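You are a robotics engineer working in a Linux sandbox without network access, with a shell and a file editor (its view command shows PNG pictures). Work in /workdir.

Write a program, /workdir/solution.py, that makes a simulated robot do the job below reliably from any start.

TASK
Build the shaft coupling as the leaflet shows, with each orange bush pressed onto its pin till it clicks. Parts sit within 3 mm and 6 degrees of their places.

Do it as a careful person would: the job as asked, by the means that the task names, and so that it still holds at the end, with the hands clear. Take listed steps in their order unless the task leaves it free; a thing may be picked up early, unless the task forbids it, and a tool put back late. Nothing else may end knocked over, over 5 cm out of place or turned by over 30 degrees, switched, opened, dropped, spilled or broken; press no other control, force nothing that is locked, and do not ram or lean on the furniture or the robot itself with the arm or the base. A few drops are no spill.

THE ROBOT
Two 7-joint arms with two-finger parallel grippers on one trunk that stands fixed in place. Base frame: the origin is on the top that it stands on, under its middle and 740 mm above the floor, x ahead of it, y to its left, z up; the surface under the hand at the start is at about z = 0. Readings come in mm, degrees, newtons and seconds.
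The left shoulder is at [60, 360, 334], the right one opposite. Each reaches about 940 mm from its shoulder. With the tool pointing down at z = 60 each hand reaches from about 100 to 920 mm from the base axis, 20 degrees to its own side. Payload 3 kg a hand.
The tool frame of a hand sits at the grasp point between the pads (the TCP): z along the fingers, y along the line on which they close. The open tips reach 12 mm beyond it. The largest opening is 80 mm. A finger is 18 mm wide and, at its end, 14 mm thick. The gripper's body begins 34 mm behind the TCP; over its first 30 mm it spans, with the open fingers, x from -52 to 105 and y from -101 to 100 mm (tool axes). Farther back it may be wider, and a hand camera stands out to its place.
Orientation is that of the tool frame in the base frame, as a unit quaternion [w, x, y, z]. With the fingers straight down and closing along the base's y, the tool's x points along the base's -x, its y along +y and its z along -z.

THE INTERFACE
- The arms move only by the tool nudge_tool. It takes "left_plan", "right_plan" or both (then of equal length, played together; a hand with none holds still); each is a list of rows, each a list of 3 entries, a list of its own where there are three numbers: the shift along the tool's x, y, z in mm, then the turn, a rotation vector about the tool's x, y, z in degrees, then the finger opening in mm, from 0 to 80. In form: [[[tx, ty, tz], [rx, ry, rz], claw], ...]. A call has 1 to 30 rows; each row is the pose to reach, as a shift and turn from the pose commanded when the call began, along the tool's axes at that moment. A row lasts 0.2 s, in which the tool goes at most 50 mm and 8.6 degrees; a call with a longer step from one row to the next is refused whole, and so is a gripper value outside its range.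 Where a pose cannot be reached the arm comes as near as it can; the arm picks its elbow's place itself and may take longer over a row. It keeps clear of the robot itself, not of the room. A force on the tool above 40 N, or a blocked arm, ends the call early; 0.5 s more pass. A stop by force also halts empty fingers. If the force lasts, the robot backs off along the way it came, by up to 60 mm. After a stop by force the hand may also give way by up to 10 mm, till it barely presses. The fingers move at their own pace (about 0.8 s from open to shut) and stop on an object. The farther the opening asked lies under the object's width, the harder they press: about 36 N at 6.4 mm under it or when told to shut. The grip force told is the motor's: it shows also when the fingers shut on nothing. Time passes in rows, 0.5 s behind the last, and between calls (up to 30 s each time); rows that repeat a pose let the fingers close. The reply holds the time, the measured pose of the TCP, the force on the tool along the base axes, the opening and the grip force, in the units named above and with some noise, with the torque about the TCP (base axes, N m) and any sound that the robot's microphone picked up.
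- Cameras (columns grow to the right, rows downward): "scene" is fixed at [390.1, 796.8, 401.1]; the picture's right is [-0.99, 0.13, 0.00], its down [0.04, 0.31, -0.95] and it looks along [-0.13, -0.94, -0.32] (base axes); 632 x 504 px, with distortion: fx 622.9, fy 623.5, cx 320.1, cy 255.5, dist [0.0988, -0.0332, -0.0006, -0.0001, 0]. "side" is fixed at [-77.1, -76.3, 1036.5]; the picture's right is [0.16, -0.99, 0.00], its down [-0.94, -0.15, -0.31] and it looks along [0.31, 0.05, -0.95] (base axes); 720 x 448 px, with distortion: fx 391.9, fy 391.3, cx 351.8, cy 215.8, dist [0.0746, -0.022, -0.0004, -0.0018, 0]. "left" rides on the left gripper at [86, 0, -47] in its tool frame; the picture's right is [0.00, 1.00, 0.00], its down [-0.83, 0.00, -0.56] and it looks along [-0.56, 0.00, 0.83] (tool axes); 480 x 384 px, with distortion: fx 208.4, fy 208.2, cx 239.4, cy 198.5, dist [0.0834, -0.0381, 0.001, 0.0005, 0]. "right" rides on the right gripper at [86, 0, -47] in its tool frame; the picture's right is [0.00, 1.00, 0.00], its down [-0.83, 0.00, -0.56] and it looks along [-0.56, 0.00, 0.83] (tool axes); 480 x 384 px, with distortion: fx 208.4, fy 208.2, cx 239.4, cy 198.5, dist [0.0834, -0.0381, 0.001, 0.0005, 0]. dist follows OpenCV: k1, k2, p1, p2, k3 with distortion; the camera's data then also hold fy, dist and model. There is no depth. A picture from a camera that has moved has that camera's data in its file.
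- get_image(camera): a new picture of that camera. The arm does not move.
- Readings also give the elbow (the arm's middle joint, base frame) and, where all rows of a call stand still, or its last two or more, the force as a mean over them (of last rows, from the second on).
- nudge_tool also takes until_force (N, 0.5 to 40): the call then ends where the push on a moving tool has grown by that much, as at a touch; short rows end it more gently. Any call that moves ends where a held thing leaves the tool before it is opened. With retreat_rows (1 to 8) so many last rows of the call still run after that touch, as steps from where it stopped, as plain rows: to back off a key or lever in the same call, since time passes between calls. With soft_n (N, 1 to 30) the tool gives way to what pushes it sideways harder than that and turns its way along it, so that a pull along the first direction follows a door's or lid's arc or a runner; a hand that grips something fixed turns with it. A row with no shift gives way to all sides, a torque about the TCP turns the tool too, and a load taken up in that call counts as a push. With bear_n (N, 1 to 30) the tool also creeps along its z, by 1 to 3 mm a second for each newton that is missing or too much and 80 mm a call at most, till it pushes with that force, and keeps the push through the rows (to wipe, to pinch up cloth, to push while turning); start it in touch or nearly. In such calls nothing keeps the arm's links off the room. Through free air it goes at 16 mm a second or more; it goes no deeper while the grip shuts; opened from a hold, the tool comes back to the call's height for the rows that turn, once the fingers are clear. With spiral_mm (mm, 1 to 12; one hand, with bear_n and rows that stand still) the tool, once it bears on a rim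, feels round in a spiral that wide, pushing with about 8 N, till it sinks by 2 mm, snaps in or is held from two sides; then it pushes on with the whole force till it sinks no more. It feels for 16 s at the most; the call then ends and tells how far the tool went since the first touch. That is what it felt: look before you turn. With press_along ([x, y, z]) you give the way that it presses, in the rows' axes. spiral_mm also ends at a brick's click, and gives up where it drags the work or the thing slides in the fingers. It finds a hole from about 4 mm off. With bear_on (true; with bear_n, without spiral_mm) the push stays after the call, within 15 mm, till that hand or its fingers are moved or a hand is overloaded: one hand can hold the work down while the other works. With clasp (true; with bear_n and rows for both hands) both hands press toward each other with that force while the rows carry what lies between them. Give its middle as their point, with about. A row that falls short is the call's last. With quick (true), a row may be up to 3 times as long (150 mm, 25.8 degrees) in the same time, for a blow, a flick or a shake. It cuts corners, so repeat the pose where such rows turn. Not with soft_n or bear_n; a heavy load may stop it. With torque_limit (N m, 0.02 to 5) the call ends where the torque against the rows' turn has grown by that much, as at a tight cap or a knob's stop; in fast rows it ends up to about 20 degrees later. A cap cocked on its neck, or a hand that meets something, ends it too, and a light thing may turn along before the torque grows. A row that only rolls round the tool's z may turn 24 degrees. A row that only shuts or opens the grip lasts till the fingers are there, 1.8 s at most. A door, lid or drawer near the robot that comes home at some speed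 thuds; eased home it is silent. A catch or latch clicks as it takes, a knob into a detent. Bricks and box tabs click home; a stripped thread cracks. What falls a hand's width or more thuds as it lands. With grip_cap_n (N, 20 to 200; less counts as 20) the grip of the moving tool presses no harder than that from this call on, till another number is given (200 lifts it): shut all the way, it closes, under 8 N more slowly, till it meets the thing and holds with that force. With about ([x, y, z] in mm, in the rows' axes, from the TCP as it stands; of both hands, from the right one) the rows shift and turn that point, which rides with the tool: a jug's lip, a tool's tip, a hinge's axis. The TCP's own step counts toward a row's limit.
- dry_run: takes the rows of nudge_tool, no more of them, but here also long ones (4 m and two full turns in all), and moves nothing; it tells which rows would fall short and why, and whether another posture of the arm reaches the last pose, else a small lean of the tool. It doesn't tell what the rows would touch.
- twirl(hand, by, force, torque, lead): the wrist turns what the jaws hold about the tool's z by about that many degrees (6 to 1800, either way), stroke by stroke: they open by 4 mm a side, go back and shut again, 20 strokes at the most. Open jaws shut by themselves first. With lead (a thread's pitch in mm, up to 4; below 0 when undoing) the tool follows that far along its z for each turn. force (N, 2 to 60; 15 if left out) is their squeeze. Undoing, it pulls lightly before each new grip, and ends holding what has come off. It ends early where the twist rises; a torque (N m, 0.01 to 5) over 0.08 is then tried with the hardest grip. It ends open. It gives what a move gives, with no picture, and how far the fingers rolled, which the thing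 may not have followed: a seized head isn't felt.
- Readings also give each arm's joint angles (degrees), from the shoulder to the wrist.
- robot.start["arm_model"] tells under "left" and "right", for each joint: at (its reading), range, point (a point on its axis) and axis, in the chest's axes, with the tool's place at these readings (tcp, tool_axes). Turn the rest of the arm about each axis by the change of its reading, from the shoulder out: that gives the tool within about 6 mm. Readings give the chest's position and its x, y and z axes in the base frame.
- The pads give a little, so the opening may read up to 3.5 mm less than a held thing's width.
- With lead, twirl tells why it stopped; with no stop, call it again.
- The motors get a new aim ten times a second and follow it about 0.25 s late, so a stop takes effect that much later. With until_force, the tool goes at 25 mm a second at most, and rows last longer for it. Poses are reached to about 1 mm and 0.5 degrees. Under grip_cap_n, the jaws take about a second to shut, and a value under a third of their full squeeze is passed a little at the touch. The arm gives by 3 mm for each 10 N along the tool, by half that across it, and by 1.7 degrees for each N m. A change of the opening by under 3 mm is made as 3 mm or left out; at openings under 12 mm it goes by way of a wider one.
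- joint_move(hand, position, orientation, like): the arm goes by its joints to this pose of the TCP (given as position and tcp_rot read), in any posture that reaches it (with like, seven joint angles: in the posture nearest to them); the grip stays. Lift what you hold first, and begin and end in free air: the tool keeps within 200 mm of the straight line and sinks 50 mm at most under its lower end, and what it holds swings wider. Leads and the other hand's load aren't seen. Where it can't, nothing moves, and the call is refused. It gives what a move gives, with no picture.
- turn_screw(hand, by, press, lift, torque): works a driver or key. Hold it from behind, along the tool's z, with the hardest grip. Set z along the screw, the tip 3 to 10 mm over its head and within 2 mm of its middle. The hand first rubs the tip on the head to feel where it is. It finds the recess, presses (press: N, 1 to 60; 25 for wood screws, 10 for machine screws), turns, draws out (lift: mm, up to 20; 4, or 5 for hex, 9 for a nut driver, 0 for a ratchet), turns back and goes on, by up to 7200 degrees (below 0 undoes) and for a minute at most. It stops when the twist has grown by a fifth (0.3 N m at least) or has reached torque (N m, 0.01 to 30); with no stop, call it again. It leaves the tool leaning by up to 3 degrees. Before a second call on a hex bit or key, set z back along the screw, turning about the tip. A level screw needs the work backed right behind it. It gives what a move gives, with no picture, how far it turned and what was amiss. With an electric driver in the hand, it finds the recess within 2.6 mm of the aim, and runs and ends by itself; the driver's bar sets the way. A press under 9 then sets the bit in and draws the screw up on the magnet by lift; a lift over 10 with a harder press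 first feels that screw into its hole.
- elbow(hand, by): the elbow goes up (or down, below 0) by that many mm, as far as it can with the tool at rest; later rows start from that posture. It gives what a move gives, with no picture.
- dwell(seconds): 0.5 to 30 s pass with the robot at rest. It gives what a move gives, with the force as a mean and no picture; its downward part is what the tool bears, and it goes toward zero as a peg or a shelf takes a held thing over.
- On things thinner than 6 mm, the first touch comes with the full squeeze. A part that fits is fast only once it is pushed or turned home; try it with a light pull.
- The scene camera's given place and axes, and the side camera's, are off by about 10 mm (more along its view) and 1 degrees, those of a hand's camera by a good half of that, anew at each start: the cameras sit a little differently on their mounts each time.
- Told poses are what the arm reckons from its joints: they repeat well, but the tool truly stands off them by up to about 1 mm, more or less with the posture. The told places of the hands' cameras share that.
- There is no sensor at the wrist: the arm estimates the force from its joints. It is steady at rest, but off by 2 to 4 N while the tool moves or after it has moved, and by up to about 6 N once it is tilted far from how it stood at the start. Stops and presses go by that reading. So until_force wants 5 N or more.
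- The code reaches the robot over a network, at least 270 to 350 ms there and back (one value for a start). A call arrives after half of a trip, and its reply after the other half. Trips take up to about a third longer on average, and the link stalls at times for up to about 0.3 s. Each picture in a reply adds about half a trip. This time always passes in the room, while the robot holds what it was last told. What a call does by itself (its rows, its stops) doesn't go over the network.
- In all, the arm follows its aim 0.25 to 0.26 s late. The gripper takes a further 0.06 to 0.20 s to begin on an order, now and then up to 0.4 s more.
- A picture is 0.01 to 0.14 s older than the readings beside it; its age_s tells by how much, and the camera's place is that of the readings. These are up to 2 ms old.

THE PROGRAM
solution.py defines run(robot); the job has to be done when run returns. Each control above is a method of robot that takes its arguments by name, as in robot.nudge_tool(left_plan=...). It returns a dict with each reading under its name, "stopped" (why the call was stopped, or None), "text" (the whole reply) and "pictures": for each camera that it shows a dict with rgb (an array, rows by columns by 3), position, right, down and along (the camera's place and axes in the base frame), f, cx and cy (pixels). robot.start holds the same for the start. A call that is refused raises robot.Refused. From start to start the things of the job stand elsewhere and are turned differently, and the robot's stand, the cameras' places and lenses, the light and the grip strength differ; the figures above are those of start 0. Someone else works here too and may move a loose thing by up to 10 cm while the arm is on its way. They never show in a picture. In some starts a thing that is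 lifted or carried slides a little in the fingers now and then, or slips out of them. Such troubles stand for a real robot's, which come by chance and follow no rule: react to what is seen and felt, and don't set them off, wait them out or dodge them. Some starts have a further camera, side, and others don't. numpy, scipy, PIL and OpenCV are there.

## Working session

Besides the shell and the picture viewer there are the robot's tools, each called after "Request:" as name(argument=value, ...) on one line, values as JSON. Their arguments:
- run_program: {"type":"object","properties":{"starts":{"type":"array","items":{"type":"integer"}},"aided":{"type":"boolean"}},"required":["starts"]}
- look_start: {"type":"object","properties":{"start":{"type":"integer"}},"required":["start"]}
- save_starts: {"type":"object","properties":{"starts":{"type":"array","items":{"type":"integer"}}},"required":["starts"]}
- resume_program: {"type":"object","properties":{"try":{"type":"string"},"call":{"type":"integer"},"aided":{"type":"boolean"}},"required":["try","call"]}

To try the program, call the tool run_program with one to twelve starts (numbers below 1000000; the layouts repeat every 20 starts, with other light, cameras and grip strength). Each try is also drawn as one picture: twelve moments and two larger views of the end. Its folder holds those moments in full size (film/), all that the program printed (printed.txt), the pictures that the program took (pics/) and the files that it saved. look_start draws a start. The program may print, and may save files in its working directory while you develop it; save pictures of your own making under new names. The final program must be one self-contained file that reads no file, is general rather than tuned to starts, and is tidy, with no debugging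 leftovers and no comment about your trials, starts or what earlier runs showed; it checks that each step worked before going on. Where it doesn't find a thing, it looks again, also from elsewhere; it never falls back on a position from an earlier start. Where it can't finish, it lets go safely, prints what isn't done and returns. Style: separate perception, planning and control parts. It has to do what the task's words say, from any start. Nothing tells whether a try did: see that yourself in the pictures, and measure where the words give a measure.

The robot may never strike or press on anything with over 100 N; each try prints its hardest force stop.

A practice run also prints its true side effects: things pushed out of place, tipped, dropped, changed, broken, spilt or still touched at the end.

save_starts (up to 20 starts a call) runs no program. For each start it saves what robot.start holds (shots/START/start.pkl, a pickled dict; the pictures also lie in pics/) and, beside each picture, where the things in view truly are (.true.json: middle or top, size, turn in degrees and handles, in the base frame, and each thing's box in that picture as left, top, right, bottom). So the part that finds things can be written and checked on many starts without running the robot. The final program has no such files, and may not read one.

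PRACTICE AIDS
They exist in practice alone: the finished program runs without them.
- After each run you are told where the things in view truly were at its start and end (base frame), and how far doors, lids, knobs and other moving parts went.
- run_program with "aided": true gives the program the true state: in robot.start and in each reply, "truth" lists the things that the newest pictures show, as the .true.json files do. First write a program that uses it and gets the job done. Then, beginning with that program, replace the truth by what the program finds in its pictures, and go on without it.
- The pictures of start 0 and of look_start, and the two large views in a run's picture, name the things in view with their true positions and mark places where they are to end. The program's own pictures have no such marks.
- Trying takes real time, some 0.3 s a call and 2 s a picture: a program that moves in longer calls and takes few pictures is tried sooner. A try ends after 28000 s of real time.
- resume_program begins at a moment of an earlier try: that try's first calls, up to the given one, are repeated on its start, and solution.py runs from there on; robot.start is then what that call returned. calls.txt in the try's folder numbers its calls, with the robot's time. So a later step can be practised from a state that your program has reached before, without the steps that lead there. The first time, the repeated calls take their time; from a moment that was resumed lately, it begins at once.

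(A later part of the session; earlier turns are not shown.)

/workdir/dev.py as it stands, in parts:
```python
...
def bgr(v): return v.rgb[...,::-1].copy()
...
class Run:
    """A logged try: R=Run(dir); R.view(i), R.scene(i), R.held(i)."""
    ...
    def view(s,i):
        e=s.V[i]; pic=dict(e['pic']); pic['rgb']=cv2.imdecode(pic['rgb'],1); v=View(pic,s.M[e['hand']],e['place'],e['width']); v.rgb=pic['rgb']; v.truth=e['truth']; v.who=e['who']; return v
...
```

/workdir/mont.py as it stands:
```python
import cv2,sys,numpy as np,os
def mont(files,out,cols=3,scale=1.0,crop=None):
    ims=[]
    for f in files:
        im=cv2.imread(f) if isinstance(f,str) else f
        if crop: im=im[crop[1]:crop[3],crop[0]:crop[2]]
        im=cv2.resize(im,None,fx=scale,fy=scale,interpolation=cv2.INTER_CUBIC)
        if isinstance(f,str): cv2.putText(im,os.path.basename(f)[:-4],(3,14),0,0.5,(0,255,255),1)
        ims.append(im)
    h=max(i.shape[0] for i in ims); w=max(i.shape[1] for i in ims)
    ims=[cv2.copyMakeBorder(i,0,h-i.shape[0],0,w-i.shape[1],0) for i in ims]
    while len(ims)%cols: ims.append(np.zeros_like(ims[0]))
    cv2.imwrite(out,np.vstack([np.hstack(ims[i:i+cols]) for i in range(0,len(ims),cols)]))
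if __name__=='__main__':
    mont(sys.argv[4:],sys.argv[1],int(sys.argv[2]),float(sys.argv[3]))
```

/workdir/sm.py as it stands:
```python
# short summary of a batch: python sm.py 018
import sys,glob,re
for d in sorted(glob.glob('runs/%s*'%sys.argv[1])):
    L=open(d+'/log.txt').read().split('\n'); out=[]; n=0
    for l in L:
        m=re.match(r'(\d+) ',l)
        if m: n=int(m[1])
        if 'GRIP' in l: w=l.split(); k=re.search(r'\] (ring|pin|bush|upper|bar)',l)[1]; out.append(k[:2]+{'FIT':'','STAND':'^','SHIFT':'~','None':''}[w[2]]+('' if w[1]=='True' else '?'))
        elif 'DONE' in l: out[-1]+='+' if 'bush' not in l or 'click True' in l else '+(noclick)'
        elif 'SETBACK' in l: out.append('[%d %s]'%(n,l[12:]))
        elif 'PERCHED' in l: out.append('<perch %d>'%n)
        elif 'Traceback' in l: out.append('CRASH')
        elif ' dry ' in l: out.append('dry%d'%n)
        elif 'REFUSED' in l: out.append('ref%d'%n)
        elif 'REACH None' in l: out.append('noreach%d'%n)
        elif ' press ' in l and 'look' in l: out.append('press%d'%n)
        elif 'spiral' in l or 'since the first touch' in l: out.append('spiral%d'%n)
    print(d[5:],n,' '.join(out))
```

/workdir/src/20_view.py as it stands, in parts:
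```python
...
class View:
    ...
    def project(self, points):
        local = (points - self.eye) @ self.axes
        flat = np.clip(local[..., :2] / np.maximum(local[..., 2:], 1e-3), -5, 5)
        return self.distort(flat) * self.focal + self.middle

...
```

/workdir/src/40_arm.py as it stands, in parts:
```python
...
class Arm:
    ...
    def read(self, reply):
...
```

Request:
run_program(starts=[81,83,86,88,91,92,94,95], aided=true)

```text
start 81: the program ran to its end; ended at 1300 s after 568 calls; force stops 0; side effects: none; picture: runs/020_start81/film.png
truly, at the start (base frame, mm): brass distance ring middle [489.0, -12.0, 4.0], turned -47.0 degrees; drive pin middle [432.0, -18.0, 20.0], turned -9.0 degrees; drive pin middle [442.0, 161.0, 20.0], turned 118.0 degrees; drive pin middle [441.0, 77.0, 20.0], turned -122.0 degrees; drive pin middle [582.0, 373.0, 20.0], turned -63.0 degrees; drive pin middle [511.0, 146.0, 20.0], turned -176.0 degrees; drive pin middle [405.0, 271.0, 20.0], turned 82.0 degrees; upper coupling half middle [442.0, -311.0, 22.0], turned -144.0 degrees; line-up bar middle [361.0, 166.0, 47.0], turned 19.0 degrees; orange bush middle [360.0, -176.0, 9.0], turned -102.0 degrees; orange bush middle [235.0, 153.0, 9.0], turned 47.0 degrees; orange bush middle [242.0, -84.0, 9.0], turned 55.0 degrees; orange bush middle [136.0, 41.0, 9.0], turned -52.0 degrees; orange bush middle [217.0, 27.0, 9.0], turned 122.0 degrees; orange bush middle [283.0, -78.0, 9.0], turned -111.0 degrees; leaflet middle [646.0, 96.0, 133.0], turned -89.0 degrees
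truly, at the end (base frame, mm): brass distance ring middle [331.0, 60.0, 54.0], turned -36.0 degrees; drive pin middle [361.0, 77.0, 55.0], turned 155.0 degrees; drive pin middle [301.0, 43.0, 55.0], turned 148.0 degrees; drive pin middle [339.0, 62.0, 61.0], turned -71.0 degrees; drive pin middle [331.0, 25.0, 55.0], turned 173.0 degrees; drive pin middle [361.0, 42.0, 55.0], turned -38.0 degrees; drive pin middle [301.0, 78.0, 55.0], turned 26.0 degrees; upper coupling half middle [442.0, -311.0, 22.0], turned -144.0 degrees; line-up bar middle [361.0, 166.0, 47.0], turned 19.0 degrees; orange bush middle [360.0, -176.0, 9.0], turned -102.0 degrees; orange bush middle [235.0, 153.0, 9.0], turned 47.0 degrees; orange bush middle [242.0, -84.0, 9.0], turned 55.0 degrees; orange bush middle [136.0, 41.0, 9.0], turned -52.0 degrees; orange bush middle [217.0, 27.0, 9.0], turned 122.0 degrees; orange bush middle [283.0, -78.0, 9.0], turned -111.0 degrees; brown box lid flap middle [265.0, -904.0, 2.0], turned to 0.0 degrees (shut 90.0, open 0.0)
truly, parts that move: brown box lid flap turns from 90 (shut) to 0 (open) degrees: 0 at the start, 0 to 0 on the way, 0 at the end
Setback: forced drop of a ring.
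Setback: forced drop of a pin.
Setback: forced drop of a pin.
Setback: forced drop of a pin.
Setback: a pin slipped out of the hand.
Setback: a pin slipped out of the hand.
Not done: 1 x pin not fitted, 6 x bush not fitted, 1 x upper half not fitted, 1 x bar not fitted.
calls 568 views 190 real 1238 s cpu 241

start 83: the program ran to its end; ended at 1823 s after 721 calls; force stops 0; side effects: none; picture: runs/020_start83/film.png
truly, at the start (base frame, mm): brass distance ring middle [315.0, 192.0, 4.0], turned -107.0 degrees; drive pin middle [213.0, 370.0, 20.0], turned 46.0 degrees; drive pin middle [274.0, 380.0, 20.0], turned 168.0 degrees; drive pin middle [220.0, -126.0, 20.0], turned 70.0 degrees; drive pin middle [138.0, 194.0, 20.0], turned -157.0 degrees; drive pin middle [87.0, 36.0, 20.0], turned 61.0 degrees; drive pin middle [371.0, 37.0, 20.0], turned 112.0 degrees; upper coupling half middle [357.0, -305.0, 22.0], turned 144.0 degrees; line-up bar middle [501.0, 304.0, 47.0], turned -70.0 degrees; orange bush middle [178.0, -105.0, 9.0], turned -86.0 degrees; orange bush middle [130.0, -26.0, 9.0], turned 164.0 degrees; orange bush middle [158.0, 112.0, 9.0], turned -38.0 degrees; orange bush middle [113.0, 151.0, 9.0], turned -15.0 degrees; orange bush middle [231.0, 90.0, 9.0], turned -71.0 degrees; orange bush middle [165.0, -330.0, 9.0], turned 143.0 degrees; leaflet middle [507.0, 5.0, 133.0], turned -90.0 degrees
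truly, at the end (base frame, mm): brass distance ring middle [230.0, 9.0, 54.0], turned -32.0 degrees; drive pin middle [200.0, -8.0, 55.0], turned 107.0 degrees; drive pin middle [260.0, -8.0, 55.0], turned -143.0 degrees; drive pin middle [260.0, 27.0, 55.0], turned 129.0 degrees; drive pin middle [230.0, -26.0, 55.0], turned 107.0 degrees; drive pin middle [230.0, 45.0, 55.0], turned 136.0 degrees; drive pin middle [199.0, 27.0, 55.0], turned -113.0 degrees; upper coupling half middle [357.0, -305.0, 22.0], turned 144.0 degrees; line-up bar middle [501.0, 304.0, 47.0], turned -70.0 degrees; orange bush middle [230.0, -26.0, 66.0], turned 150.0 degrees; orange bush middle [260.0, -8.0, 66.0], turned 180.0 degrees; orange bush middle [260.0, 27.0, 66.0], turned 113.0 degrees; orange bush middle [199.0, 27.0, 66.0], turned 105.0 degrees; orange bush middle [245.0, 40.0, 64.0], turned -50.0 degrees; orange bush middle [200.0, -8.0, 66.0], turned -142.0 degrees
Setback: forced drop of a pin.
Setback: forced drop of a pin.
Setback: a pin slipped out of the hand.
Setback: forced drop of a pin.
Setback: a pin slipped out of the hand.
Setback: forced drop of a bush.
Setback: forced drop of a bush.
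Setback: forced drop of a bush.
Not done: 1 x bush not fitted, 1 x upper half not fitted, 1 x bar not fitted.
calls 721 views 195 real 2201 s cpu 517

start 86: the program ran to its end; ended at 2616 s after 960 calls; force stops 0; side effects: none; picture: runs/020_start86/film.png
truly, at the start (base frame, mm): brass distance ring middle [237.0, 141.0, 4.0], turned -9.0 degrees; drive pin middle [314.0, 452.0, 20.0], turned -76.0 degrees; drive pin middle [60.0, 172.0, 20.0], turned -7.0 degrees; drive pin middle [281.0, -73.0, 20.0], turned -138.0 degrees; drive pin middle [153.0, 176.0, 20.0], turned 69.0 degrees; drive pin middle [380.0, 235.0, 20.0], turned -81.0 degrees; drive pin middle [454.0, -84.0, 20.0], turned 153.0 degrees; upper coupling half middle [315.0, -178.0, 22.0], turned -166.0 degrees; line-up bar middle [478.0, 134.0, 47.0], turned -105.0 degrees; orange bush middle [149.0, 50.0, 9.0], turned -151.0 degrees; orange bush middle [194.0, 53.0, 9.0], turned -126.0 degrees; orange bush middle [309.0, 5.0, 9.0], turned 101.0 degrees; orange bush middle [238.0, 54.0, 9.0], turned -163.0 degrees; orange bush middle [412.0, -12.0, 9.0], turned 61.0 degrees; orange bush middle [188.0, -89.0, 9.0], turned -139.0 degrees; leaflet middle [623.0, 96.0, 133.0], turned -91.0 degrees
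truly, at the end (base frame, mm): brass distance ring middle [331.0, 111.0, 54.0], turned -24.0 degrees; drive pin middle [361.0, 129.0, 55.0], turned 67.0 degrees; drive pin middle [300.0, 128.0, 55.0], turned 54.0 degrees; drive pin middle [361.0, 93.0, 55.0], turned 54.0 degrees; drive pin middle [300.0, 93.0, 55.0], turned -36.0 degrees; drive pin middle [331.0, 76.0, 55.0], turned 53.0 degrees; drive pin middle [331.0, 146.0, 55.0], turned -4.0 degrees; upper coupling half middle [315.0, -178.0, 22.0], turned -166.0 degrees; line-up bar middle [478.0, 134.0, 47.0], turned -105.0 degrees; orange bush middle [300.0, 128.0, 66.0], turned 106.0 degrees; orange bush middle [300.0, 93.0, 66.0], turned -127.0 degrees; orange bush middle [331.0, 76.0, 66.0], turned 78.0 degrees; orange bush middle [331.0, 146.0, 66.0], turned -124.0 degrees; orange bush middle [332.0, 111.0, 55.0], turned 61.0 degrees; orange bush middle [361.0, 93.0, 66.0], turned -151.0 degrees; brown box lid flap middle [265.0, -854.0, 2.0], turned to 0.0 degrees (shut 90.0, open 0.0)
truly, parts that move: brown box lid flap turns from 90 (shut) to 0 (open) degrees: 0 at the start, 0 to 0 on the way, 0 at the end
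Setback: the bench has changed near a pin.
Setback: forced drop of a pin.
Setback: forced drop of a pin.
Setback: forced drop of a pin.
Setback: a pin slipped out of the hand.
Setback: a pin slipped out of the hand.
Setback: forced drop of a bush.
Setback: forced drop of a bush.
Setback: the bench has changed near a bush.
Setback: the bench has changed near a bush.
Setback: forced drop of a bush.
Setback: the bench has changed near a bush.
Setback: the hand did not get where it was sent.
Setback: the bench has changed near a bush.
Setback: a bush slipped out of the hand.
Setback: a bush slipped out of the hand.
DEV: time limit
Not done: 1 x bush not fitted, 1 x upper half not fitted, 1 x bar not fitted.
calls 960 views 261 real 3007 s cpu 837

start 88: the program ran to its end; ended at 1586 s after 699 calls; force stops 0; side effects: none; picture: runs/020_start88/film.png
truly, at the start (base frame, mm): brass distance ring middle [422.0, 44.0, 4.0], turned -94.0 degrees; drive pin middle [479.0, 63.0, 20.0], turned -155.0 degrees; drive pin middle [567.0, 302.0, 20.0], turned -169.0 degrees; drive pin middle [446.0, 108.0, 20.0], turned 167.0 degrees; drive pin middle [182.0, 88.0, 20.0], turned -76.0 degrees; drive pin middle [197.0, 229.0, 20.0], turned 5.0 degrees; drive pin middle [393.0, 151.0, 20.0], turned -50.0 degrees; upper coupling half middle [379.0, -274.0, 22.0], turned 104.0 degrees; line-up bar middle [423.0, 220.0, 47.0], turned -8.0 degrees; orange bush middle [62.0, -185.0, 9.0], turned 154.0 degrees; orange bush middle [207.0, 0.0, 9.0], turned -173.0 degrees; orange bush middle [476.0, -32.0, 9.0], turned -159.0 degrees; orange bush middle [433.0, -67.0, 9.0], turned 100.0 degrees; orange bush middle [215.0, -228.0, 9.0], turned -115.0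 degrees; orange bush middle [482.0, -117.0, 9.0], turned 149.0 degrees; leaflet middle [635.0, 54.0, 133.0], turned -90.0 degrees
truly, at the end (base frame, mm): brass distance ring middle [331.0, 10.0, 54.0], turned 132.0 degrees; drive pin middle [331.0, -25.0, 55.0], turned -96.0 degrees; drive pin middle [300.0, 27.0, 55.0], turned 74.0 degrees; drive pin middle [361.0, -7.0, 55.0], turned 16.0 degrees; drive pin middle [361.0, 28.0, 55.0], turned -136.0 degrees; drive pin middle [330.0, 45.0, 55.0], turned 24.0 degrees; drive pin middle [301.0, -8.0, 55.0], turned -111.0 degrees; upper coupling half middle [330.0, 10.0, 80.0], turned -149.0 degrees; line-up bar middle [331.0, 10.0, 74.0], turned -23.0 degrees; orange bush middle [361.0, 28.0, 66.0], turned 178.0 degrees; orange bush middle [300.0, 27.0, 66.0], turned -158.0 degrees; orange bush middle [301.0, -8.0, 66.0], turned 96.0 degrees; orange bush middle [361.0, -7.0, 66.0], turned 131.0 degrees; orange bush middle [330.0, 45.0, 66.0], turned -98.0 degrees; orange bush middle [331.0, -25.0, 66.0], turned 180.0 degrees
Setback: forced drop of a ring.
Setback: forced drop of a pin.
Setback: forced drop of a pin.
Setback: forced drop of a bush.
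Setback: forced drop of a bush.
Setback: the bench has changed near a bush.
Setback: forced drop of a bush.
Setback: forced drop of a upper half.
The coupling is built.
calls 699 views 199 real 1791 s cpu 255

start 91: the program ran to its end; ended at 2026 s after 922 calls; force stops 0; side effects: none; picture: runs/020_start91/film.png
truly, at the start (base frame, mm): brass distance ring middle [402.0, -92.0, 4.0], turned 3.0 degrees; drive pin middle [504.0, 268.0, 20.0], turned -69.0 degrees; drive pin middle [482.0, 193.0, 20.0], turned -67.0 degrees; drive pin middle [133.0, 177.0, 20.0], turned -45.0 degrees; drive pin middle [419.0, 165.0, 20.0], turned 29.0 degrees; drive pin middle [329.0, 137.0, 20.0], turned -72.0 degrees; drive pin middle [172.0, 16.0, 20.0], turned -80.0 degrees; upper coupling half middle [150.0, -178.0, 22.0], turned -116.0 degrees; line-up bar middle [479.0, 395.0, 47.0], turned -11.0 degrees; orange bush middle [305.0, -145.0, 9.0], turned -76.0 degrees; orange bush middle [218.0, 20.0, 9.0], turned 113.0 degrees; orange bush middle [276.0, -72.0, 9.0], turned 105.0 degrees; orange bush middle [482.0, 6.0, 9.0], turned -29.0 degrees; orange bush middle [246.0, -30.0, 9.0], turned -106.0 degrees; orange bush middle [419.0, -286.0, 9.0], turned -28.0 degrees; leaflet middle [650.0, 95.0, 133.0], turned -89.0 degrees
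truly, at the end (base frame, mm): brass distance ring middle [330.0, 9.0, 54.0], turned 32.0 degrees; drive pin middle [361.0, -8.0, 55.0], turned 51.0 degrees; drive pin middle [330.0, 44.0, 55.0], turned -67.0 degrees; drive pin middle [300.0, -9.0, 55.0], turned 46.0 degrees; drive pin middle [330.0, -26.0, 55.0], turned -105.0 degrees; drive pin middle [299.0, 27.0, 55.0], turned 113.0 degrees; drive pin middle [360.0, 27.0, 55.0], turned -111.0 degrees; upper coupling half middle [323.0, -15.0, 97.0], turned -116.0 degrees; line-up bar middle [479.0, 395.0, 47.0], turned -11.0 degrees; orange bush middle [361.0, -8.0, 66.0], turned 121.0 degrees; orange bush middle [360.0, 27.0, 66.0], turned -93.0 degrees; orange bush middle [330.0, -26.0, 66.0], turned 150.0 degrees; orange bush middle [299.0, 27.0, 66.0], turned -43.0 degrees; orange bush middle [300.0, -9.0, 66.0], turned 30.0 degrees; orange bush middle [330.0, 44.0, 66.0], turned 152.0 degrees
truly, parts that move: brown box lid flap turns from 90 (shut) to 0 (open) degrees: 0 at the start, 0 to 0 on the way, 0 at the end
Setback: the bench has changed near a ring.
Setback: forced drop of a pin.
Setback: forced drop of a pin.
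Setback: a pin does not show in its seat.
Setback: forced drop of a pin.
Setback: forced drop of a bush.
Setback: forced drop of a bush.
Setback: the bench has changed near a bush.
Setback: the bench has changed near a bush.
Setback: forced drop of a bush.
Setback: a bush is not where it seemed.
Setback: forced drop of a upper half.
Not done: 3 x bush not fitted, 1 x upper half not fitted, 1 x bar not fitted.
calls 922 views 290 real 2167 s cpu 370

start 92: the program ran to its end; ended at 2129 s after 958 calls; force stops 0; side effects: none; picture: runs/020_start92/film.png
truly, at the start (base frame, mm): brass distance ring middle [491.0, -7.0, 4.0], turned -70.0 degrees; drive pin middle [486.0, 69.0, 20.0], turned 68.0 degrees; drive pin middle [364.0, 28.0, 20.0], turned 126.0 degrees; drive pin middle [428.0, -206.0, 20.0], turned -85.0 degrees; drive pin middle [418.0, 294.0, 20.0], turned 63.0 degrees; drive pin middle [236.0, 10.0, 20.0], turned 130.0 degrees; drive pin middle [323.0, 4.0, 20.0], turned 12.0 degrees; upper coupling half middle [327.0, -420.0, 22.0], turned -71.0 degrees; line-up bar middle [562.0, 194.0, 47.0], turned 157.0 degrees; orange bush middle [316.0, -323.0, 9.0], turned 23.0 degrees; orange bush middle [495.0, -81.0, 9.0], turned -81.0 degrees; orange bush middle [452.0, -137.0, 9.0], turned -179.0 degrees; orange bush middle [398.0, -325.0, 9.0], turned 81.0 degrees; orange bush middle [393.0, -270.0, 9.0], turned -141.0 degrees; orange bush middle [390.0, -215.0, 9.0], turned 171.0 degrees; leaflet middle [637.0, -119.0, 133.0], turned -92.0 degrees
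truly, at the end (base frame, mm): brass distance ring middle [331.0, -90.0, 54.0], turned -143.0 degrees; drive pin middle [361.0, -108.0, 55.0], turned 8.0 degrees; drive pin middle [301.0, -72.0, 55.0], turned -54.0 degrees; drive pin middle [331.0, -55.0, 55.0], turned 74.0 degrees; drive pin middle [301.0, -107.0, 55.0], turned 36.0 degrees; drive pin middle [361.0, -72.0, 55.0], turned 149.0 degrees; drive pin middle [331.0, -125.0, 55.0], turned -96.0 degrees; upper coupling half middle [331.0, -174.0, 53.0], turned -89.0 degrees; line-up bar middle [562.0, 194.0, 47.0], turned 157.0 degrees; orange bush middle [331.0, -55.0, 66.0], turned 9.0 degrees; orange bush middle [331.0, -125.0, 66.0], turned -49.0 degrees; orange bush middle [361.0, -72.0, 66.0], turned 161.0 degrees; orange bush middle [361.0, -108.0, 66.0], turned 155.0 degrees; orange bush middle [301.0, -107.0, 66.0], turned -81.0 degrees; orange bush middle [301.0, -72.0, 66.0], turned -24.0 degrees; yellow tray middle [295.0, 900.0, 13.0], turned -93.0 degrees
Setback: forced drop of a ring.
Setback: forced drop of a pin.
Setback: forced drop of a pin.
Setback: forced drop of a pin.
Setback: forced drop of a bush.
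Setback: forced drop of a bush.
Setback: the bench has changed near a bush.
Setback: the bench has changed near a bush.
Setback: forced drop of a bush.
Setback: the bench has changed near a bush.
Setback: the bench has changed near a bush.
Setback: forced drop of a upper half.
Not done: 1 x upper half not fitted, 1 x bar not fitted.
calls 958 views 292 real 2225 s cpu 351

start 94: the program ran to its end; ended at 1611 s after 970 calls; force stops 0; side effects: drive pin is still touched; picture: runs/020_start94/film.png
truly, at the start (base frame, mm): brass distance ring middle [397.0, 21.0, 4.0], turned -91.0 degrees; drive pin middle [154.0, 56.0, 20.0], turned -15.0 degrees; drive pin middle [45.0, 125.0, 20.0], turned 162.0 degrees; drive pin middle [429.0, 169.0, 20.0], turned 92.0 degrees; drive pin middle [438.0, -46.0, 20.0], turned -16.0 degrees; drive pin middle [353.0, 364.0, 20.0], turned -111.0 degrees; drive pin middle [204.0, -133.0, 20.0], turned -43.0 degrees; upper coupling half middle [321.0, -293.0, 22.0], turned 128.0 degrees; line-up bar middle [352.0, 154.0, 47.0], turned -23.0 degrees; orange bush middle [198.0, -43.0, 9.0], turned 176.0 degrees; orange bush middle [338.0, -198.0, 9.0], turned 178.0 degrees; orange bush middle [203.0, -238.0, 9.0], turned 173.0 degrees; orange bush middle [363.0, 80.0, 9.0], turned 173.0 degrees; orange bush middle [121.0, -58.0, 9.0], turned 177.0 degrees; orange bush middle [368.0, -93.0, 9.0], turned -127.0 degrees; leaflet middle [571.0, 52.0, 133.0], turned -87.0 degrees
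truly, at the end (base frame, mm): brass distance ring middle [280.0, -40.0, 54.0], turned 81.0 degrees; drive pin middle [279.0, -41.0, 27.0], turned 104.0 degrees; drive pin middle [339.0, 331.0, 122.0], turned 3.0 degrees; drive pin middle [249.0, -23.0, 55.0], turned 17.0 degrees; drive pin middle [310.0, -22.0, 55.0], turned -30.0 degrees; drive pin middle [280.0, -75.0, 55.0], turned -6.0 degrees; drive pin middle [238.0, -92.0, 32.0], turned -43.0 degrees; upper coupling half middle [321.0, -293.0, 22.0], turned 128.0 degrees; line-up bar middle [352.0, 154.0, 47.0], turned -23.0 degrees; orange bush middle [198.0, -43.0, 9.0], turned 176.0 degrees; orange bush middle [338.0, -198.0, 9.0], turned 178.0 degrees; orange bush middle [203.0, -238.0, 9.0], turned 173.0 degrees; orange bush middle [363.0, 80.0, 9.0], turned 173.0 degrees; orange bush middle [121.0, -58.0, 9.0], turned 177.0 degrees; orange bush middle [368.0, -93.0, 9.0], turned -127.0 degrees; leaflet middle [579.0, 48.0, 133.0], turned -86.0 degrees
Setback: forced drop of a ring.
Setback: forced drop of a pin.
Setback: forced drop of a pin.
Setback: forced drop of a pin.
Setback: a pin slipped out of the hand.
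Setback: a pin slipped out of the hand.
Setback: a pin slipped out of the hand.
Setback: a pin slipped out of the hand.
Setback: there is no place to put a pin down.
Setback: there is no place to put a pin down.
Setback: there is no place to put a pin down.
Setback: there is no place to put a pin down.
Setback: there is no place to put a pin down.
Setback: there is no place to put a pin down.
Setback: there is no place to put a pin down.
Not done: 3 x pin not fitted, 6 x bush not fitted, 1 x upper half not fitted, 1 x bar not fitted.
calls 970 views 154 real 2040 s cpu 590

start 95: the program ran to its end; ended at 2564 s after 1044 calls; force stops 0; side effects: bush on the floor; picture: runs/020_start95/film.png
truly, at the start (base frame, mm): brass distance ring middle [340.0, 229.0, 4.0], turned -156.0 degrees; drive pin middle [476.0, 456.0, 20.0], turned -124.0 degrees; drive pin middle [301.0, -101.0, 20.0], turned -113.0 degrees; drive pin middle [293.0, 468.0, 20.0], turned 94.0 degrees; drive pin middle [425.0, 317.0, 20.0], turned 101.0 degrees; drive pin middle [205.0, 69.0, 20.0], turned -176.0 degrees; drive pin middle [164.0, 183.0, 20.0], turned -120.0 degrees; upper coupling half middle [408.0, -140.0, 22.0], turned 63.0 degrees; line-up bar middle [439.0, 207.0, 47.0], turned 118.0 degrees; orange bush middle [274.0, -45.0, 9.0], turned 42.0 degrees; orange bush middle [284.0, 10.0, 9.0], turned 177.0 degrees; orange bush middle [340.0, 19.0, 9.0], turned 119.0 degrees; orange bush middle [148.0, -203.0, 9.0], turned -110.0 degrees; orange bush middle [287.0, -179.0, 9.0], turned -165.0 degrees; orange bush middle [83.0, -68.0, 9.0], turned -110.0 degrees; leaflet middle [618.0, 121.0, 133.0], turned -95.0 degrees
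truly, at the end (base frame, mm): brass distance ring middle [330.0, 111.0, 54.0], turned -154.0 degrees; drive pin middle [300.0, 92.0, 55.0], turned 24.0 degrees; drive pin middle [299.0, 127.0, 55.0], turned -155.0 degrees; drive pin middle [361.0, 94.0, 55.0], turned 34.0 degrees; drive pin middle [330.0, 146.0, 55.0], turned 147.0 degrees; drive pin middle [331.0, 76.0, 55.0], turned 2.0 degrees; drive pin middle [360.0, 129.0, 55.0], turned 178.0 degrees; upper coupling half middle [408.0, -140.0, 22.0], turned 63.0 degrees; line-up bar middle [259.0, -63.0, 47.0], turned 13.0 degrees; orange bush middle [361.0, 94.0, 66.0], turned 14.0 degrees; orange bush middle [300.0, 92.0, 66.0], turned 122.0 degrees; orange bush middle [360.0, 129.0, 66.0], turned 121.0 degrees; orange bush middle [145.0, 359.0, -730.0], turned -21.0 degrees; orange bush middle [330.0, 146.0, 66.0], turned 122.0 degrees; orange bush middle [299.0, 127.0, 66.0], turned -108.0 degrees; brown box lid flap middle [265.0, -854.0, 2.0], turned to 0.0 degrees (shut 90.0, open 0.0)
truly, parts that move: brown box lid flap turns from 90 (shut) to 0 (open) degrees: 0 at the start, 0 to 0 on the way, 0 at the end; brown box right lid wing turns from 90 (shut) to 0 (open) degrees: 0 at the start, 0 to 0 on the way, 0 at the end
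Setback: forced drop of a pin.
Setback: forced drop of a pin.
Setback: a pin does not go into its seat.
Setback: forced drop of a pin.
Setback: forced drop of a bush.
Setback: forced drop of a bush.
Setback: forced drop of a bush.
Setback: the bench has changed near a bush.
Setback: the bench has changed near a bush.
Setback: the bench has changed near a bush.
Not done: 1 x bush not fitted, 1 x upper half not fitted, 1 x bar not fitted.
calls 1044 views 301 real 2737 s cpu 481
```

```bash
cd /workdir; python sm.py 020 | sed 's/forced drop of a/DROP/g; s/the bench has changed near a/chg/g; s/slipped out of the hand/SLIP/g' | cut -c1-900; grep -h -B3 "slipped out" runs/020*/log.txt | grep -v SETBACK | cut -c1-200 | head -60
```

```text
020_start81 568 ri [63 DROP ring] ri+ pi+ pi+ pi [150 DROP pin] pi [170 DROP pin] pi+ pi noreach319 [321 DROP pin] pi^ [345 a pin SLIP] pi^ [364 a pin SLIP] pi^ pi+ pi^ pi+
020_start83 721 ri+ pi+ pi [114 DROP pin] <perch 121> pi+ pi [154 DROP pin] pi+ pi+ pi~ pi^ [238 a pin SLIP] pi^ pi [285 DROP pin] pi^ pi+ pi~ pi^ pi [401 a pin SLIP] pi~ pi^ pi+ bu+ bu [527 DROP bush] bu+ bu+ bu [600 DROP bush] <perch 607> bu^ bu+ bu^ bu [690 DROP bush] bu+
020_start86 960 ri+ [82 chg pin] pi [105 DROP pin] <perch 112> pi+ pi [147 DROP pin] pi+ pi [189 DROP pin] pi+ pi~ pi^ pi+ pi+ pi~ [329 a pin SLIP] pi^ [348 a pin SLIP] pi~ pi^ pi+ bu [439 DROP bush] <perch 446> bu+ bu [489 DROP bush] [516 chg bush] [530 chg bush] bu+ bu+(noclick) press587 bu^ bu^ bu [658 DROP bush] bu~ [698 chg bush] bu^ bu^ bu+ [793 the hand did not get where it was sent] <perch 813> dry815 bu~ [851 chg bush] bu^ bu^ [899 a bush SLIP] bu^ [919 a bush SLIP] bu+
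020_start88 699 ri [62 DROP ring] ri+ pi+ pi [128 DROP pin] <perch 135> pi+ pi+ pi+ pi~ pi+ pi~ pi^ pi noreach303 [305 DROP pin] pi~ pi^ pi+ bu [391 DROP bush] bu+ bu+ bu+ bu+ bu [496 DROP bush] bu+ [531 chg bush] bu^ bu^ bu [601 DROP bush] bu+ up [644 DROP upper half] up+ ba+
020_start91 922 [53 chg ring] ri+ pi+ pi [122 DROP pin] pi [166 DROP pin] pi+ pi+ pi+ pi^ pi [284 a pin does not show in its seat] <perch 291> pi [307 DROP pin] pi^ pi+ bu [374 DROP bush] bu [395 DROP bush] bu+(noclick) press428 bu^ bu+ [485 chg bush] [496 chg bush] bu+ bu+ bu [562 DROP bush] bu^ [601 a bush is not where it seemed] bu+ bu^ bu+ up [699 DROP upper half]
020_start92 958 ri [63 DROP ring] ri+ pi+ pi [133 DROP pin] pi [153 DROP pin] pi [173 DROP pin] pi+ pi+ pi^ pi+ pi^ pi+ pi^ ref327 ref328 ref329 pi+ bu [378 DROP bush] bu+ bu+ bu [440 DROP bush] <perch 447> [451 chg bush] bu+ bu+ [513 chg bush] bu [537 DROP bush] [548 chg bush] bu^ bu^ bu+(noclick) press635 [645 chg bush] bu^ bu^ bu+ up [740 DROP upper half]
020_start94 970 ri [64 DROP ring] <perch 71> ri+ pi [111 DROP pin] pi [162 DROP pin] pi [291 DROP pin] pi+ pi+ pi+ pi~ [376 a pin SLIP] pi^ [401 a pin SLIP] pi~ [425 a pin SLIP] pi~ [448 a pin SLIP] pi^ ref472 ref473 ref474 ref475 ref476 ref477 ref478 ref479 ref480 ref481 ref482 ref483 ref484 ref485 ref486 ref487 ref488 ref489 ref490 ref491 ref492 ref493 ref494 noreach494 [494 there is no place to put a pin down] ref495 ref496 ref497 ref498 ref499 ref500 ref501 ref502 ref503 ref504 ref505 ref506 ref507 ref508 ref509 ref510 noreach510 [510 there is no place to put a pin down] ref511 ref512 ref513 ref514 ref515 ref516 ref517 ref518 ref519 ref520 ref521 ref522 ref523 ref524 ref525 ref526 ref527 noreach527 [527 there is no place to put a pin down] ref528 ref529 ref530 ref531 ref532 ref533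 ref534 ref535 ref536 ref537 ref538 ref539 ref540 ref541 ref542 ref543 ref544 noreach544 [544 there is no
020_start95 1044 ri+ pi [94 DROP pin] pi+ pi [137 DROP pin] <perch 144> pi spiral171 spiral178 [179 a pin does not go into its seat] pi [213 DROP pin] pi+ pi+ pi+ pi~ pi~ pi~ pi^ pi+ pi~ pi^ pi+ bu+ bu noreach527 [529 DROP bush] bu [553 DROP bush] bu [678 DROP bush] bu+(noclick) press714 bu+ bu+ ba bu~ [829 chg bush] [842 chg bush] [857 chg bush] bu^ bu^ bu+
344 look l look_with_load<put_down view 114
   HELD [-30.    0.   26.8] [ 47.4  -0.  -32.2] pin [436.  -95.9 138.3] off [-0.   0.1  0.3] tilt 0/1
345 go l put_down t789 [ 436.  -101.3   47.9] err [ 0.3  0.3 91.8] F [-1.4, 0.2, -2.4] w 0.0  ['heard: thud', 'stopped in row 4 (left hand): the held thing left the tool; the commanded pose is now the
--
363 go l grip<take t827 [434.6 187.6  19.5] err [ 0.4 -0.1  0.4] F [-2.8, 0.1, -0.3] w 6.7  
   GRIP True STAND held [24.8 -0.1 32.6] [-46.8  -0.3 -33.1] pin [426.2 205.    8.5] off [ 0.2  0.  -0.5] tilt 93/90
364 go l rise<take t828 [466.6 115.6 132.1] err [-20.6  45.7 -71. ] F [-1.8, -0.4, -2.0] w 0.0  ['stopped in row 4 (left hand): the held thing left the tool; the commanded pose is now the measured one
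--
237 go r grip<take t555 [320.  188.5  16.6] err [-0.  -0.2  0.2] F [-1.0, -1.3, 0.5] w 6.7  
   GRIP True STAND held [-31.8   0.6  24.2] [ 51.8  -0.6 -24.4] pin [336.6 197.9   8.7] off [ 0.6 -0.1 -0.3] tilt 91/90
238 go r rise<take t556 [320.  188.5 131.8] err [  0.1   0.  -70.2] F [-0.6, 0.0, 0.5] w 0.0  ['stopped in row 4 (right hand): the held thing left the tool; the commanded pose is now the measured one'
--
   GRIP True FIT held [-0.1  0.1 37.2] [  0.2  -0.  -57.3] pin [ 229.8 -205.7   20. ] off [-0.2 -0.7  0. ] tilt 0/0
400 go l rise<take t941 [ 229.9 -205.7  155. ] err [-0.3  0.3 -0.1] F [-0.1, -1.6, 0.2] w 7.0  
401 jm l seat<seat t944 [230.2 -25.5 155.2] err [  5.5 -34.8   3.1] F [-2.2, 2.0, 1.1] w 0.0 q [ 67   2   1 146  -1  32 -26] dq 13 ['heard: thud', 'stopped (left hand): the held thing left the tool; t
--
328 look r look_with_load<put_down view 94
   HELD [23.2 -2.5  6.2] [-55.9   7.2  10.3] pin [419.5 256.2 123.7] off [-0.5  0.2  0.7] tilt 81/79
329 go r put_down t759 [419.9 256.   27.7] err [-0.6  0.2 73.7] F [0.5, 1.3, 0.7] w 0.0  ['heard: thud', 'stopped in row 7 (right hand): the held thing left the tool; the commanded pose is now the mea
--
347 go r grip<take t804 [400.9 256.3  17. ] err [ 0.2  0.3 -0.1] F [1.3, -0.4, -0.9] w 7.0  
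   GRIP True STAND held [-32.   -0.3  23.4] [ 49.6   0.2 -28.6] pin [419.5 256.2   9.3] off [-0.5  0.2  0.3] tilt 80/80
348 go r rise<take t806 [400.9 256.3 131.4] err [ -0.6   0.5 -19.3] F [0.3, 0.6, -1.2] w 0.0  ['stopped in row 7 (right hand): the held thing left the tool; the commanded pose is now the measured one'
--
898 go r grip<take t2441 [189.4 -14.4  17.4] err [0.6 0.2 0.2] F [1.8, 1.5, 0.2] w 17.8  
   GRIP True STAND held [-13.   -0.   15.4] [ 51.   -0.1 -26.2] bush [181.8 -18.8   9.7] off [-0.2  0.2 -0.3] tilt 89/90
899 go r rise<take t2443 [189.4 -14.4 132.2] err [ -0.2  -0.5 -58.9] F [-0.7, 0.0, -0.5] w 0.0  ['stopped in row 4 (right hand): the held thing left the tool; the commanded pose is now the measured on
--
   GRIP True STAND held [-12.9   0.2  13. ] [ 53.9   0.3 -19.5] bush [178.9   0.    9.5] off [-0.1  0.  -0.5] tilt 90/90
918 go r rise<take t2499 [185.5   4.  131.9] err [-0.1 -0.3 -0.1] F [1.7, 1.0, -2.5] w 17.8  
919 jm r put_down t2504 [150.9  46.4 218.5] err [ 0.1 -0.   0.7] F [1.8, -1.9, -1.8] w 0.0 q [ 65 -13  13 151   5  41 -94] dq 1 ['heard: thud', 'stopped (right hand): the held thing left the tool; the
--
375 go l grip<take t853 [187.9  72.6  16.9] err [-0.1 -0.6 -0.3] F [-0.8, 1.9, 0.2] w 10.5  ['head pan, tilt: [-5.4, 63.0]']
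   GRIP True SHIFT held [-34.7   0.7  25.1] [ 53.2   0.4 -21.3] pin [208.8  64.5   7.8] off [-0.2  0.5 -1.2] tilt 94/80
376 go l rise<take t855 [187.9  72.6 131.8] err [-0.4 -1.2  0.8] F [-2.7, -0.1, 0.2] w 0.0  ['head pan, tilt: [-5.4, 63.0]', 'stopped in row 9 (left hand): the held thing left the tool; the commanded 
--
   GRIP True STAND held [-31.9  -0.7  24. ] [ 51.9   0.5 -24.3] pin [231.4  41.9   8.6] off [ 1.4 -1.1 -0.4] tilt 91/90
400 go r rise<take t913 [216.2  53.9 131.8] err [-0.2 -0.4  0.2] F [1.2, 0.8, 0.2] w 6.8  ['head pan, tilt: [-5.4, 63.0]']
401 jm r put_down t917 [159.  213.6 303.8] err [  46.5 -139.  -153.6] F [-0.1, 1.3, 0.5] w 0.0 q [  -3   58   84  127  -60   85 -162] dq 118 ['head pan, tilt: [-5.4, 63.0]', 'heard: thud', 'stopped (r
--
424 look r look_with_load<put_down view 140
   HELD [-14.8  -1.6  17. ] [ 49.8   4.6 -28. ] pin [307.8 304.1 123.4] off [-0.2  0.1  0.4] tilt 81/79
425 go r put_down t984 [308.1 304.   24.9] err [-0.2  0.1 71. ] F [1.6, 0.8, 1.4] w 0.0  ['head pan, tilt: [-5.4, 63.0]', 'stopped in row 8 (right hand): the held thing left the tool; the commanded po
--
447 look r look_with_load<put_down view 147
   HELD [  8.9 -18.9   8.9] [-18.   54.2  -4.5] pin [308.4 304.2 124.2] off [ 0.4 -0.8  1.2] tilt 80/81
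448 go r put_down t1056 [308.  304.   25.3] err [-0.2 -0.7 36.7] F [0.4, -0.3, 1.2] w 22.0  ['head pan, tilt: [-5.4, 63.0]', 'stopped in row 15 (right hand): the held thing left the tool; the commande
```

```bash
cd /workdir && cat > t36.py <<'EOF'
import re,glob,sys,collections
C=collections.defaultdict(lambda:[0,0])
for d in sorted(sum((glob.glob('runs/%s*'%a) for a in sys.argv[1:]),[])):
    ev=[]; 
    for l in open(d+'/log.txt'):
        m=re.match(r"   GRIP True (\w+) held .*\] (pin|bush|ring|bar|upper half) \[",l)
        if m: ev.append([m[2],m[1],0])
        if 'SETBACK' in l and 'slipped' in l: ev[-1][2]=1
    if any(e[2] for e in ev):
        for e in ev: C[e[0],e[1]][0]+=1; C[e[0],e[1]][1]+=e[2]
    print(d[5:],''.join((e[0][0] if e[1]=='FIT' else e[0][0].upper())+'!'*e[2] for e in ev))
for k,v in sorted(C.items()): print(k,v)
EOF
python t36.py 012 013 018 019 020; sed -n '/^46[0-9] /,/^476 /p' runs/020_start94/log.txt | cut -c1-420; grep -h REFUSED runs/020*/log.txt | sed 's/^[0-9]* //' | cut -c1-300 | sed 's/[0-9]\+/N/g' | sort | uniq -c
```

```text
460 jm l take t1100 [430.4 701.1 195.4] err [ 0.5 -0.5  0.4] F [-1.8, 0.4, 1.9] w 0.0 q [-100    8   58  136  -10   41   50] dq 5 ['head pan, tilt: [-5.4, 63.0]']
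461 jm l take t1104 [332.6 348.7 131.8] err [-0.2 -0.3  0.2] F [-3.5, 0.4, 1.2] w 0.0 q [ -54    8   23  159 -126  -29   30] dq 2 ['head pan, tilt: [-5.4, 63.0]']
   REACH ('pin', 'left', array([332.6, 348.7,  16.8]), 'yaw -67 tilt 26 cost 3.7', 22, False, 'STAND')
463 go l take t1106 [332.6 348.7 131.8] err [ 0.2 -0.1  0.1] F [-3.5, 0.3, 1.1] w 22.0  ['head pan, tilt: [-5.4, 63.0]']
464 look l take view 151
465 go l take t1108 [331.9 349.4 131.8] err [-0.3 -0.7 -0. ] F [-3.0, 0.5, 0.8] w 22.0  ['head pan, tilt: [-5.4, 63.0]']
466 go l take t1113 [331.9 349.4  40.2] err [ 0.3 -0.4  0.2] F [-3.5, 0.5, 2.8] w 22.0  ['head pan, tilt: [-5.4, 63.0]']
467 look l take view 152
468 go l take t1116 [332.1 349.1  17.2] err [ 0.3 -0.5  0.1] F [-3.0, 0.5, -0.1] w 22.0  ['head pan, tilt: [-5.4, 63.0]']
469 look l take view 153
470 go l grip<take t1119 [332.1 349.1  17.2] err [ 0.3 -0.6  0.2] F [-3.1, 0.5, -0.1] w 7.0  ['head pan, tilt: [-5.4, 63.0]']
   GRIP True STAND held [-29.5   0.1  26.9] [ 46.9  -0.1 -32.9] pin [339.8 331.5   9.3] off [-0.2 -0.5  0.3] tilt 81/81
471 go l rise<take t1122 [332.1 349.1 131.8] err [ 0.1 -0.8  0.2] F [-3.0, -0.6, -0.3] w 7.0  ['head pan, tilt: [-5.4, 63.0]']
472 joint_move put_down REFUSED it found no way there; nothing moved
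473 joint_move put_down REFUSED it found no way there; nothing moved
474 joint_move put_down REFUSED it found no way there; nothing moved
475 joint_move put_down REFUSED it found no way there; nothing moved
476 joint_move put_down REFUSED it found no way there; nothing moved
    380 joint_move look_around<search REFUSED it found no way there; nothing moved
      2 joint_move park REFUSED it found no way there; nothing moved
     26 joint_move put_down REFUSED it found no way there; nothing moved
     94 joint_move put_down<recover REFUSED it found no way there; nothing movedTraceback (most recent call last):
  File "/workdir/t36.py", line 8, in <module>
    if 'SETBACK' in l and 'slipped' in l: ev[-1][2]=1
                                          ~~^^^^
IndexError: list index out of range
```

```bash
cd /workdir && python t36.py 018 019 020; grep -n "REFUSED" runs/020_start92/log.txt; sed -n '/^32[3-9] /,/^332 /p' runs/020_start92/log.txt | cut -c1-220;  grep -n "^45[5-9] " runs/020_start94/log.txt | cut -c1-200; grep -h "head pan" runs/020_start94/log.txt | head -2 | cut -c1-200
```

```text
018_start43 rppppppbbbBbBbbub
019_start60 rp!ppppppbbbbbbub
019_start62 rpp!ppppPPPPPPPPPP!PPpbbbbbbub
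019_start64 rppppppbbbbbbub
019_start65 prppppp!pPpbbbbbbub
019_start67 brppppppbbbbbbub
019_start70 rppppppbbbbbbub
019_start76 rppppppbbbbbBbub
019_start77 rppppppbbbbbb!bbbbbb
019_start78 rppp!ppPPPpP!Ppbbbbbbu!ub
019_start79 rppppppbbbbbbub
020_start81 rrppppppP!P!PpPp
020_start83 rppppppPP!PpPpPPp!PPpbbbbbBbBbb
020_start86 rppppppPPppP!P!PPpbbbbbBBbBBBbBBB!B!b
020_start88 rrpppppPpPPpPPpbbbbbbbBBbbuub
020_start91 rppppppPppPpbbbBbbbbBbBbu
020_start92 rrppppppPpPpPpbbbbbbbBBbBBbu
020_start94 rrppppppP!P!P!P!P
020_start95 rppppppppPPPPpPPpbbbbbbbbBBBb
('bar', 'FIT') [4, 0]
('bush', 'FIT') [52, 1]
('bush', 'SHIFT') [2, 0]
('bush', 'STAND') [9, 2]
('pin', 'FIT') [68, 5]
('pin', 'SHIFT') [23, 6]
('pin', 'STAND') [18, 5]
('ring', 'FIT') [11, 0]
('upper half', 'FIT') [5, 1]
389:327 joint_move put_down REFUSED it found no way there; nothing moved
390:328 joint_move put_down REFUSED it found no way there; nothing moved
391:329 joint_move put_down REFUSED it found no way there; nothing moved
323 look r take view 95
324 go r grip<take t685 [330.   19.   16.6] err [0.3 0.2 0.3] F [0.3, 0.4, 0.4] w 6.5  
   GRIP True STAND held [-32.3  -0.5  24.8] [ 51.8  -0.  -24.5] pin [329.8  -0.7   8.6] off [-0.2 -2.7 -0.4] tilt 91/90
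325 go r rise<take t688 [330.   19.  131.8] err [ 0.4 -0.2  0.2] F [-0.5, 0.9, -1.2] w 6.5  
326 jm r put_down t690 [212.6 224.6 275.6] err [-0.3  0.2 -0. ] F [0.2, -1.6, 0.0] w 6.5 q [  49   14   28  110   -8   58 -155] dq 1 
327 joint_move put_down REFUSED it found no way there; nothing moved
328 joint_move put_down REFUSED it found no way there; nothing moved
329 joint_move put_down REFUSED it found no way there; nothing moved
330 jm r put_down t696 [184.3   7.4 157.8] err [-0.5  0.2 -0.3] F [-0.2, 3.0, -2.4] w 6.5 q [ 64  29   4 111   6 104   6] dq 2 
   REACH ('pin', 'right', array([184.3,   7.4,  39.8]), 'yaw 60 tilt 65 cost 1.1', 20, False, 'FIT')
332 look r look_with_load<put_down view 96
538:455 jm r look_around<recover t1080 [297.7 345.2 191.1] err [ 0.3 -0.3  0.2] F [1.0, -0.3, 2.1] w 20.0 q [51 56 26 58  2 79 68] dq 2 ['head pan, tilt: [-5.4, 63.0]']
539:456 look r look_around<recover view 150
541:457 jm r park<take t1089 [ 507.7 -169.3  355.5] err [ 0.2 -0.3  0.2] F [1.5, -0.2, 0.8] w 20.0 q [ 46 -12 -22 128  -5  64  36] dq 4 ['head pan, tilt: [-5.4, 63.0]']
542:458 jm r park<take t1092 [ 307.8 -620.4  331.5] err [-0.2 -0.1  0.2] F [3.1, -1.4, 0.9] w 20.0 q [ 27 -72 -56 146 -52  91  45] dq 4 ['head pan, tilt: [-5.4, 63.0]']
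543:459 jm l take t1097 [307.2 663.2 278.1] err [ 0.5 -0.6  0.6] F [-0.8, 0.2, 1.2] w 0.0 q [-34 -24 -16 151  -8  53  32] dq 0 ['head pan, tilt: [-5.4, 63.0]']
1 go l survey t2 [520.  314.7 345. ] err [ 0.3  0.2 -0.6] F [0.1, -0.8, -0.3] w 20.5  ['head pan, tilt: [-5.4, 63.0]']
2 go r survey t4 [ 491.  -234.3  345. ] err [ 0.1 -0.1  0.1] F [0.0, 0.3, 0.8] w 19.5  ['head pan, tilt: [-5.4, 63.0]']
```

```bash
cd /workdir && cat > t37.py <<'EOF'
exec(open('dev.py').read())
ims=[]
for d,pt in (('020_start81',(339,62,61)),('020_start83',(245,40,64)),('020_start86',(332,111,55)),('020_start91',(323,-15,97)),('020_start92',(331,-174,53)),('020_start94',(238,-92,32))):
    R=Run(d); pt=np.array(pt,float); got=[]
    for i in range(len(R.V)):
        e=R.V[i]
        T=[t for t in e['truth'] or [] if np.linalg.norm(t['centre']-pt)<2]
        if T and e['who'].startswith('look_around') and np.hypot(*(e['place']-pt)[:2])<190: got.append(i); tt=T[0]
        if len(got)==4: break
    print(d,got,tt)
    for i in got:
        v=R.view(i); h=45 if 'upper' not in tt['name'] else 70; u=np.clip(v.project(pt),h,v.size-h-1).astype(int); ims.append(cv2.resize(bgr(v)[u[1]-h:u[1]+h,u[0]-h:u[0]+h],(210,210),interpolation=cv2.INTER_CUBIC))
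mont(ims,'v/a.png',8,1.0)
EOF
python t37.py
```

```text
020_start81 [54, 55, 56, 57] {'name': 'drive pin', 'centre': [339.0, 62.0, 61.0], 'size': [17.0, 17.0, 40.0], 'yaw': -71.0, 'tilt': 80, 'foot_top_z': [46.0, 76.0]}
020_start83 [162, 163, 164, 169] {'name': 'orange bush', 'centre': [245.0, 40.0, 64.0], 'size': [19.0, 19.0, 18.0], 'yaw': -50.0, 'tilt': 50, 'foot_top_z': [48.0, 80.0]}
020_start86 [25, 26, 28, 34] {'name': 'brass distance ring', 'centre': [331.0, 110.0, 54.0], 'size': [42.0, 42.0, 8.0], 'yaw': -25.0, 'tilt': 0, 'foot_top_z': [50.0, 58.0]}
020_start91 [203, 204, 205, 206] {'name': 'upper coupling half', 'centre': [323.0, -15.0, 97.0], 'size': [100.0, 100.0, 44.0], 'yaw': -116.0, 'tilt': 0, 'foot_top_z': [75.0, 119.0]}
020_start92 [205, 206, 207, 208] {'name': 'upper coupling half', 'centre': [331.0, -174.0, 53.0], 'size': [100.0, 100.0, 44.0], 'yaw': -89.0, 'tilt': 53, 'foot_top_z': [-1.0, 107.0]}
020_start94 [36, 37, 38, 39] {'name': 'drive pin', 'centre': [238.0, -92.0, 32.0], 'size': [17.0, 17.0, 40.0], 'yaw': -43.0, 'tilt': 0, 'foot_top_z': [12.0, 52.0]}
```

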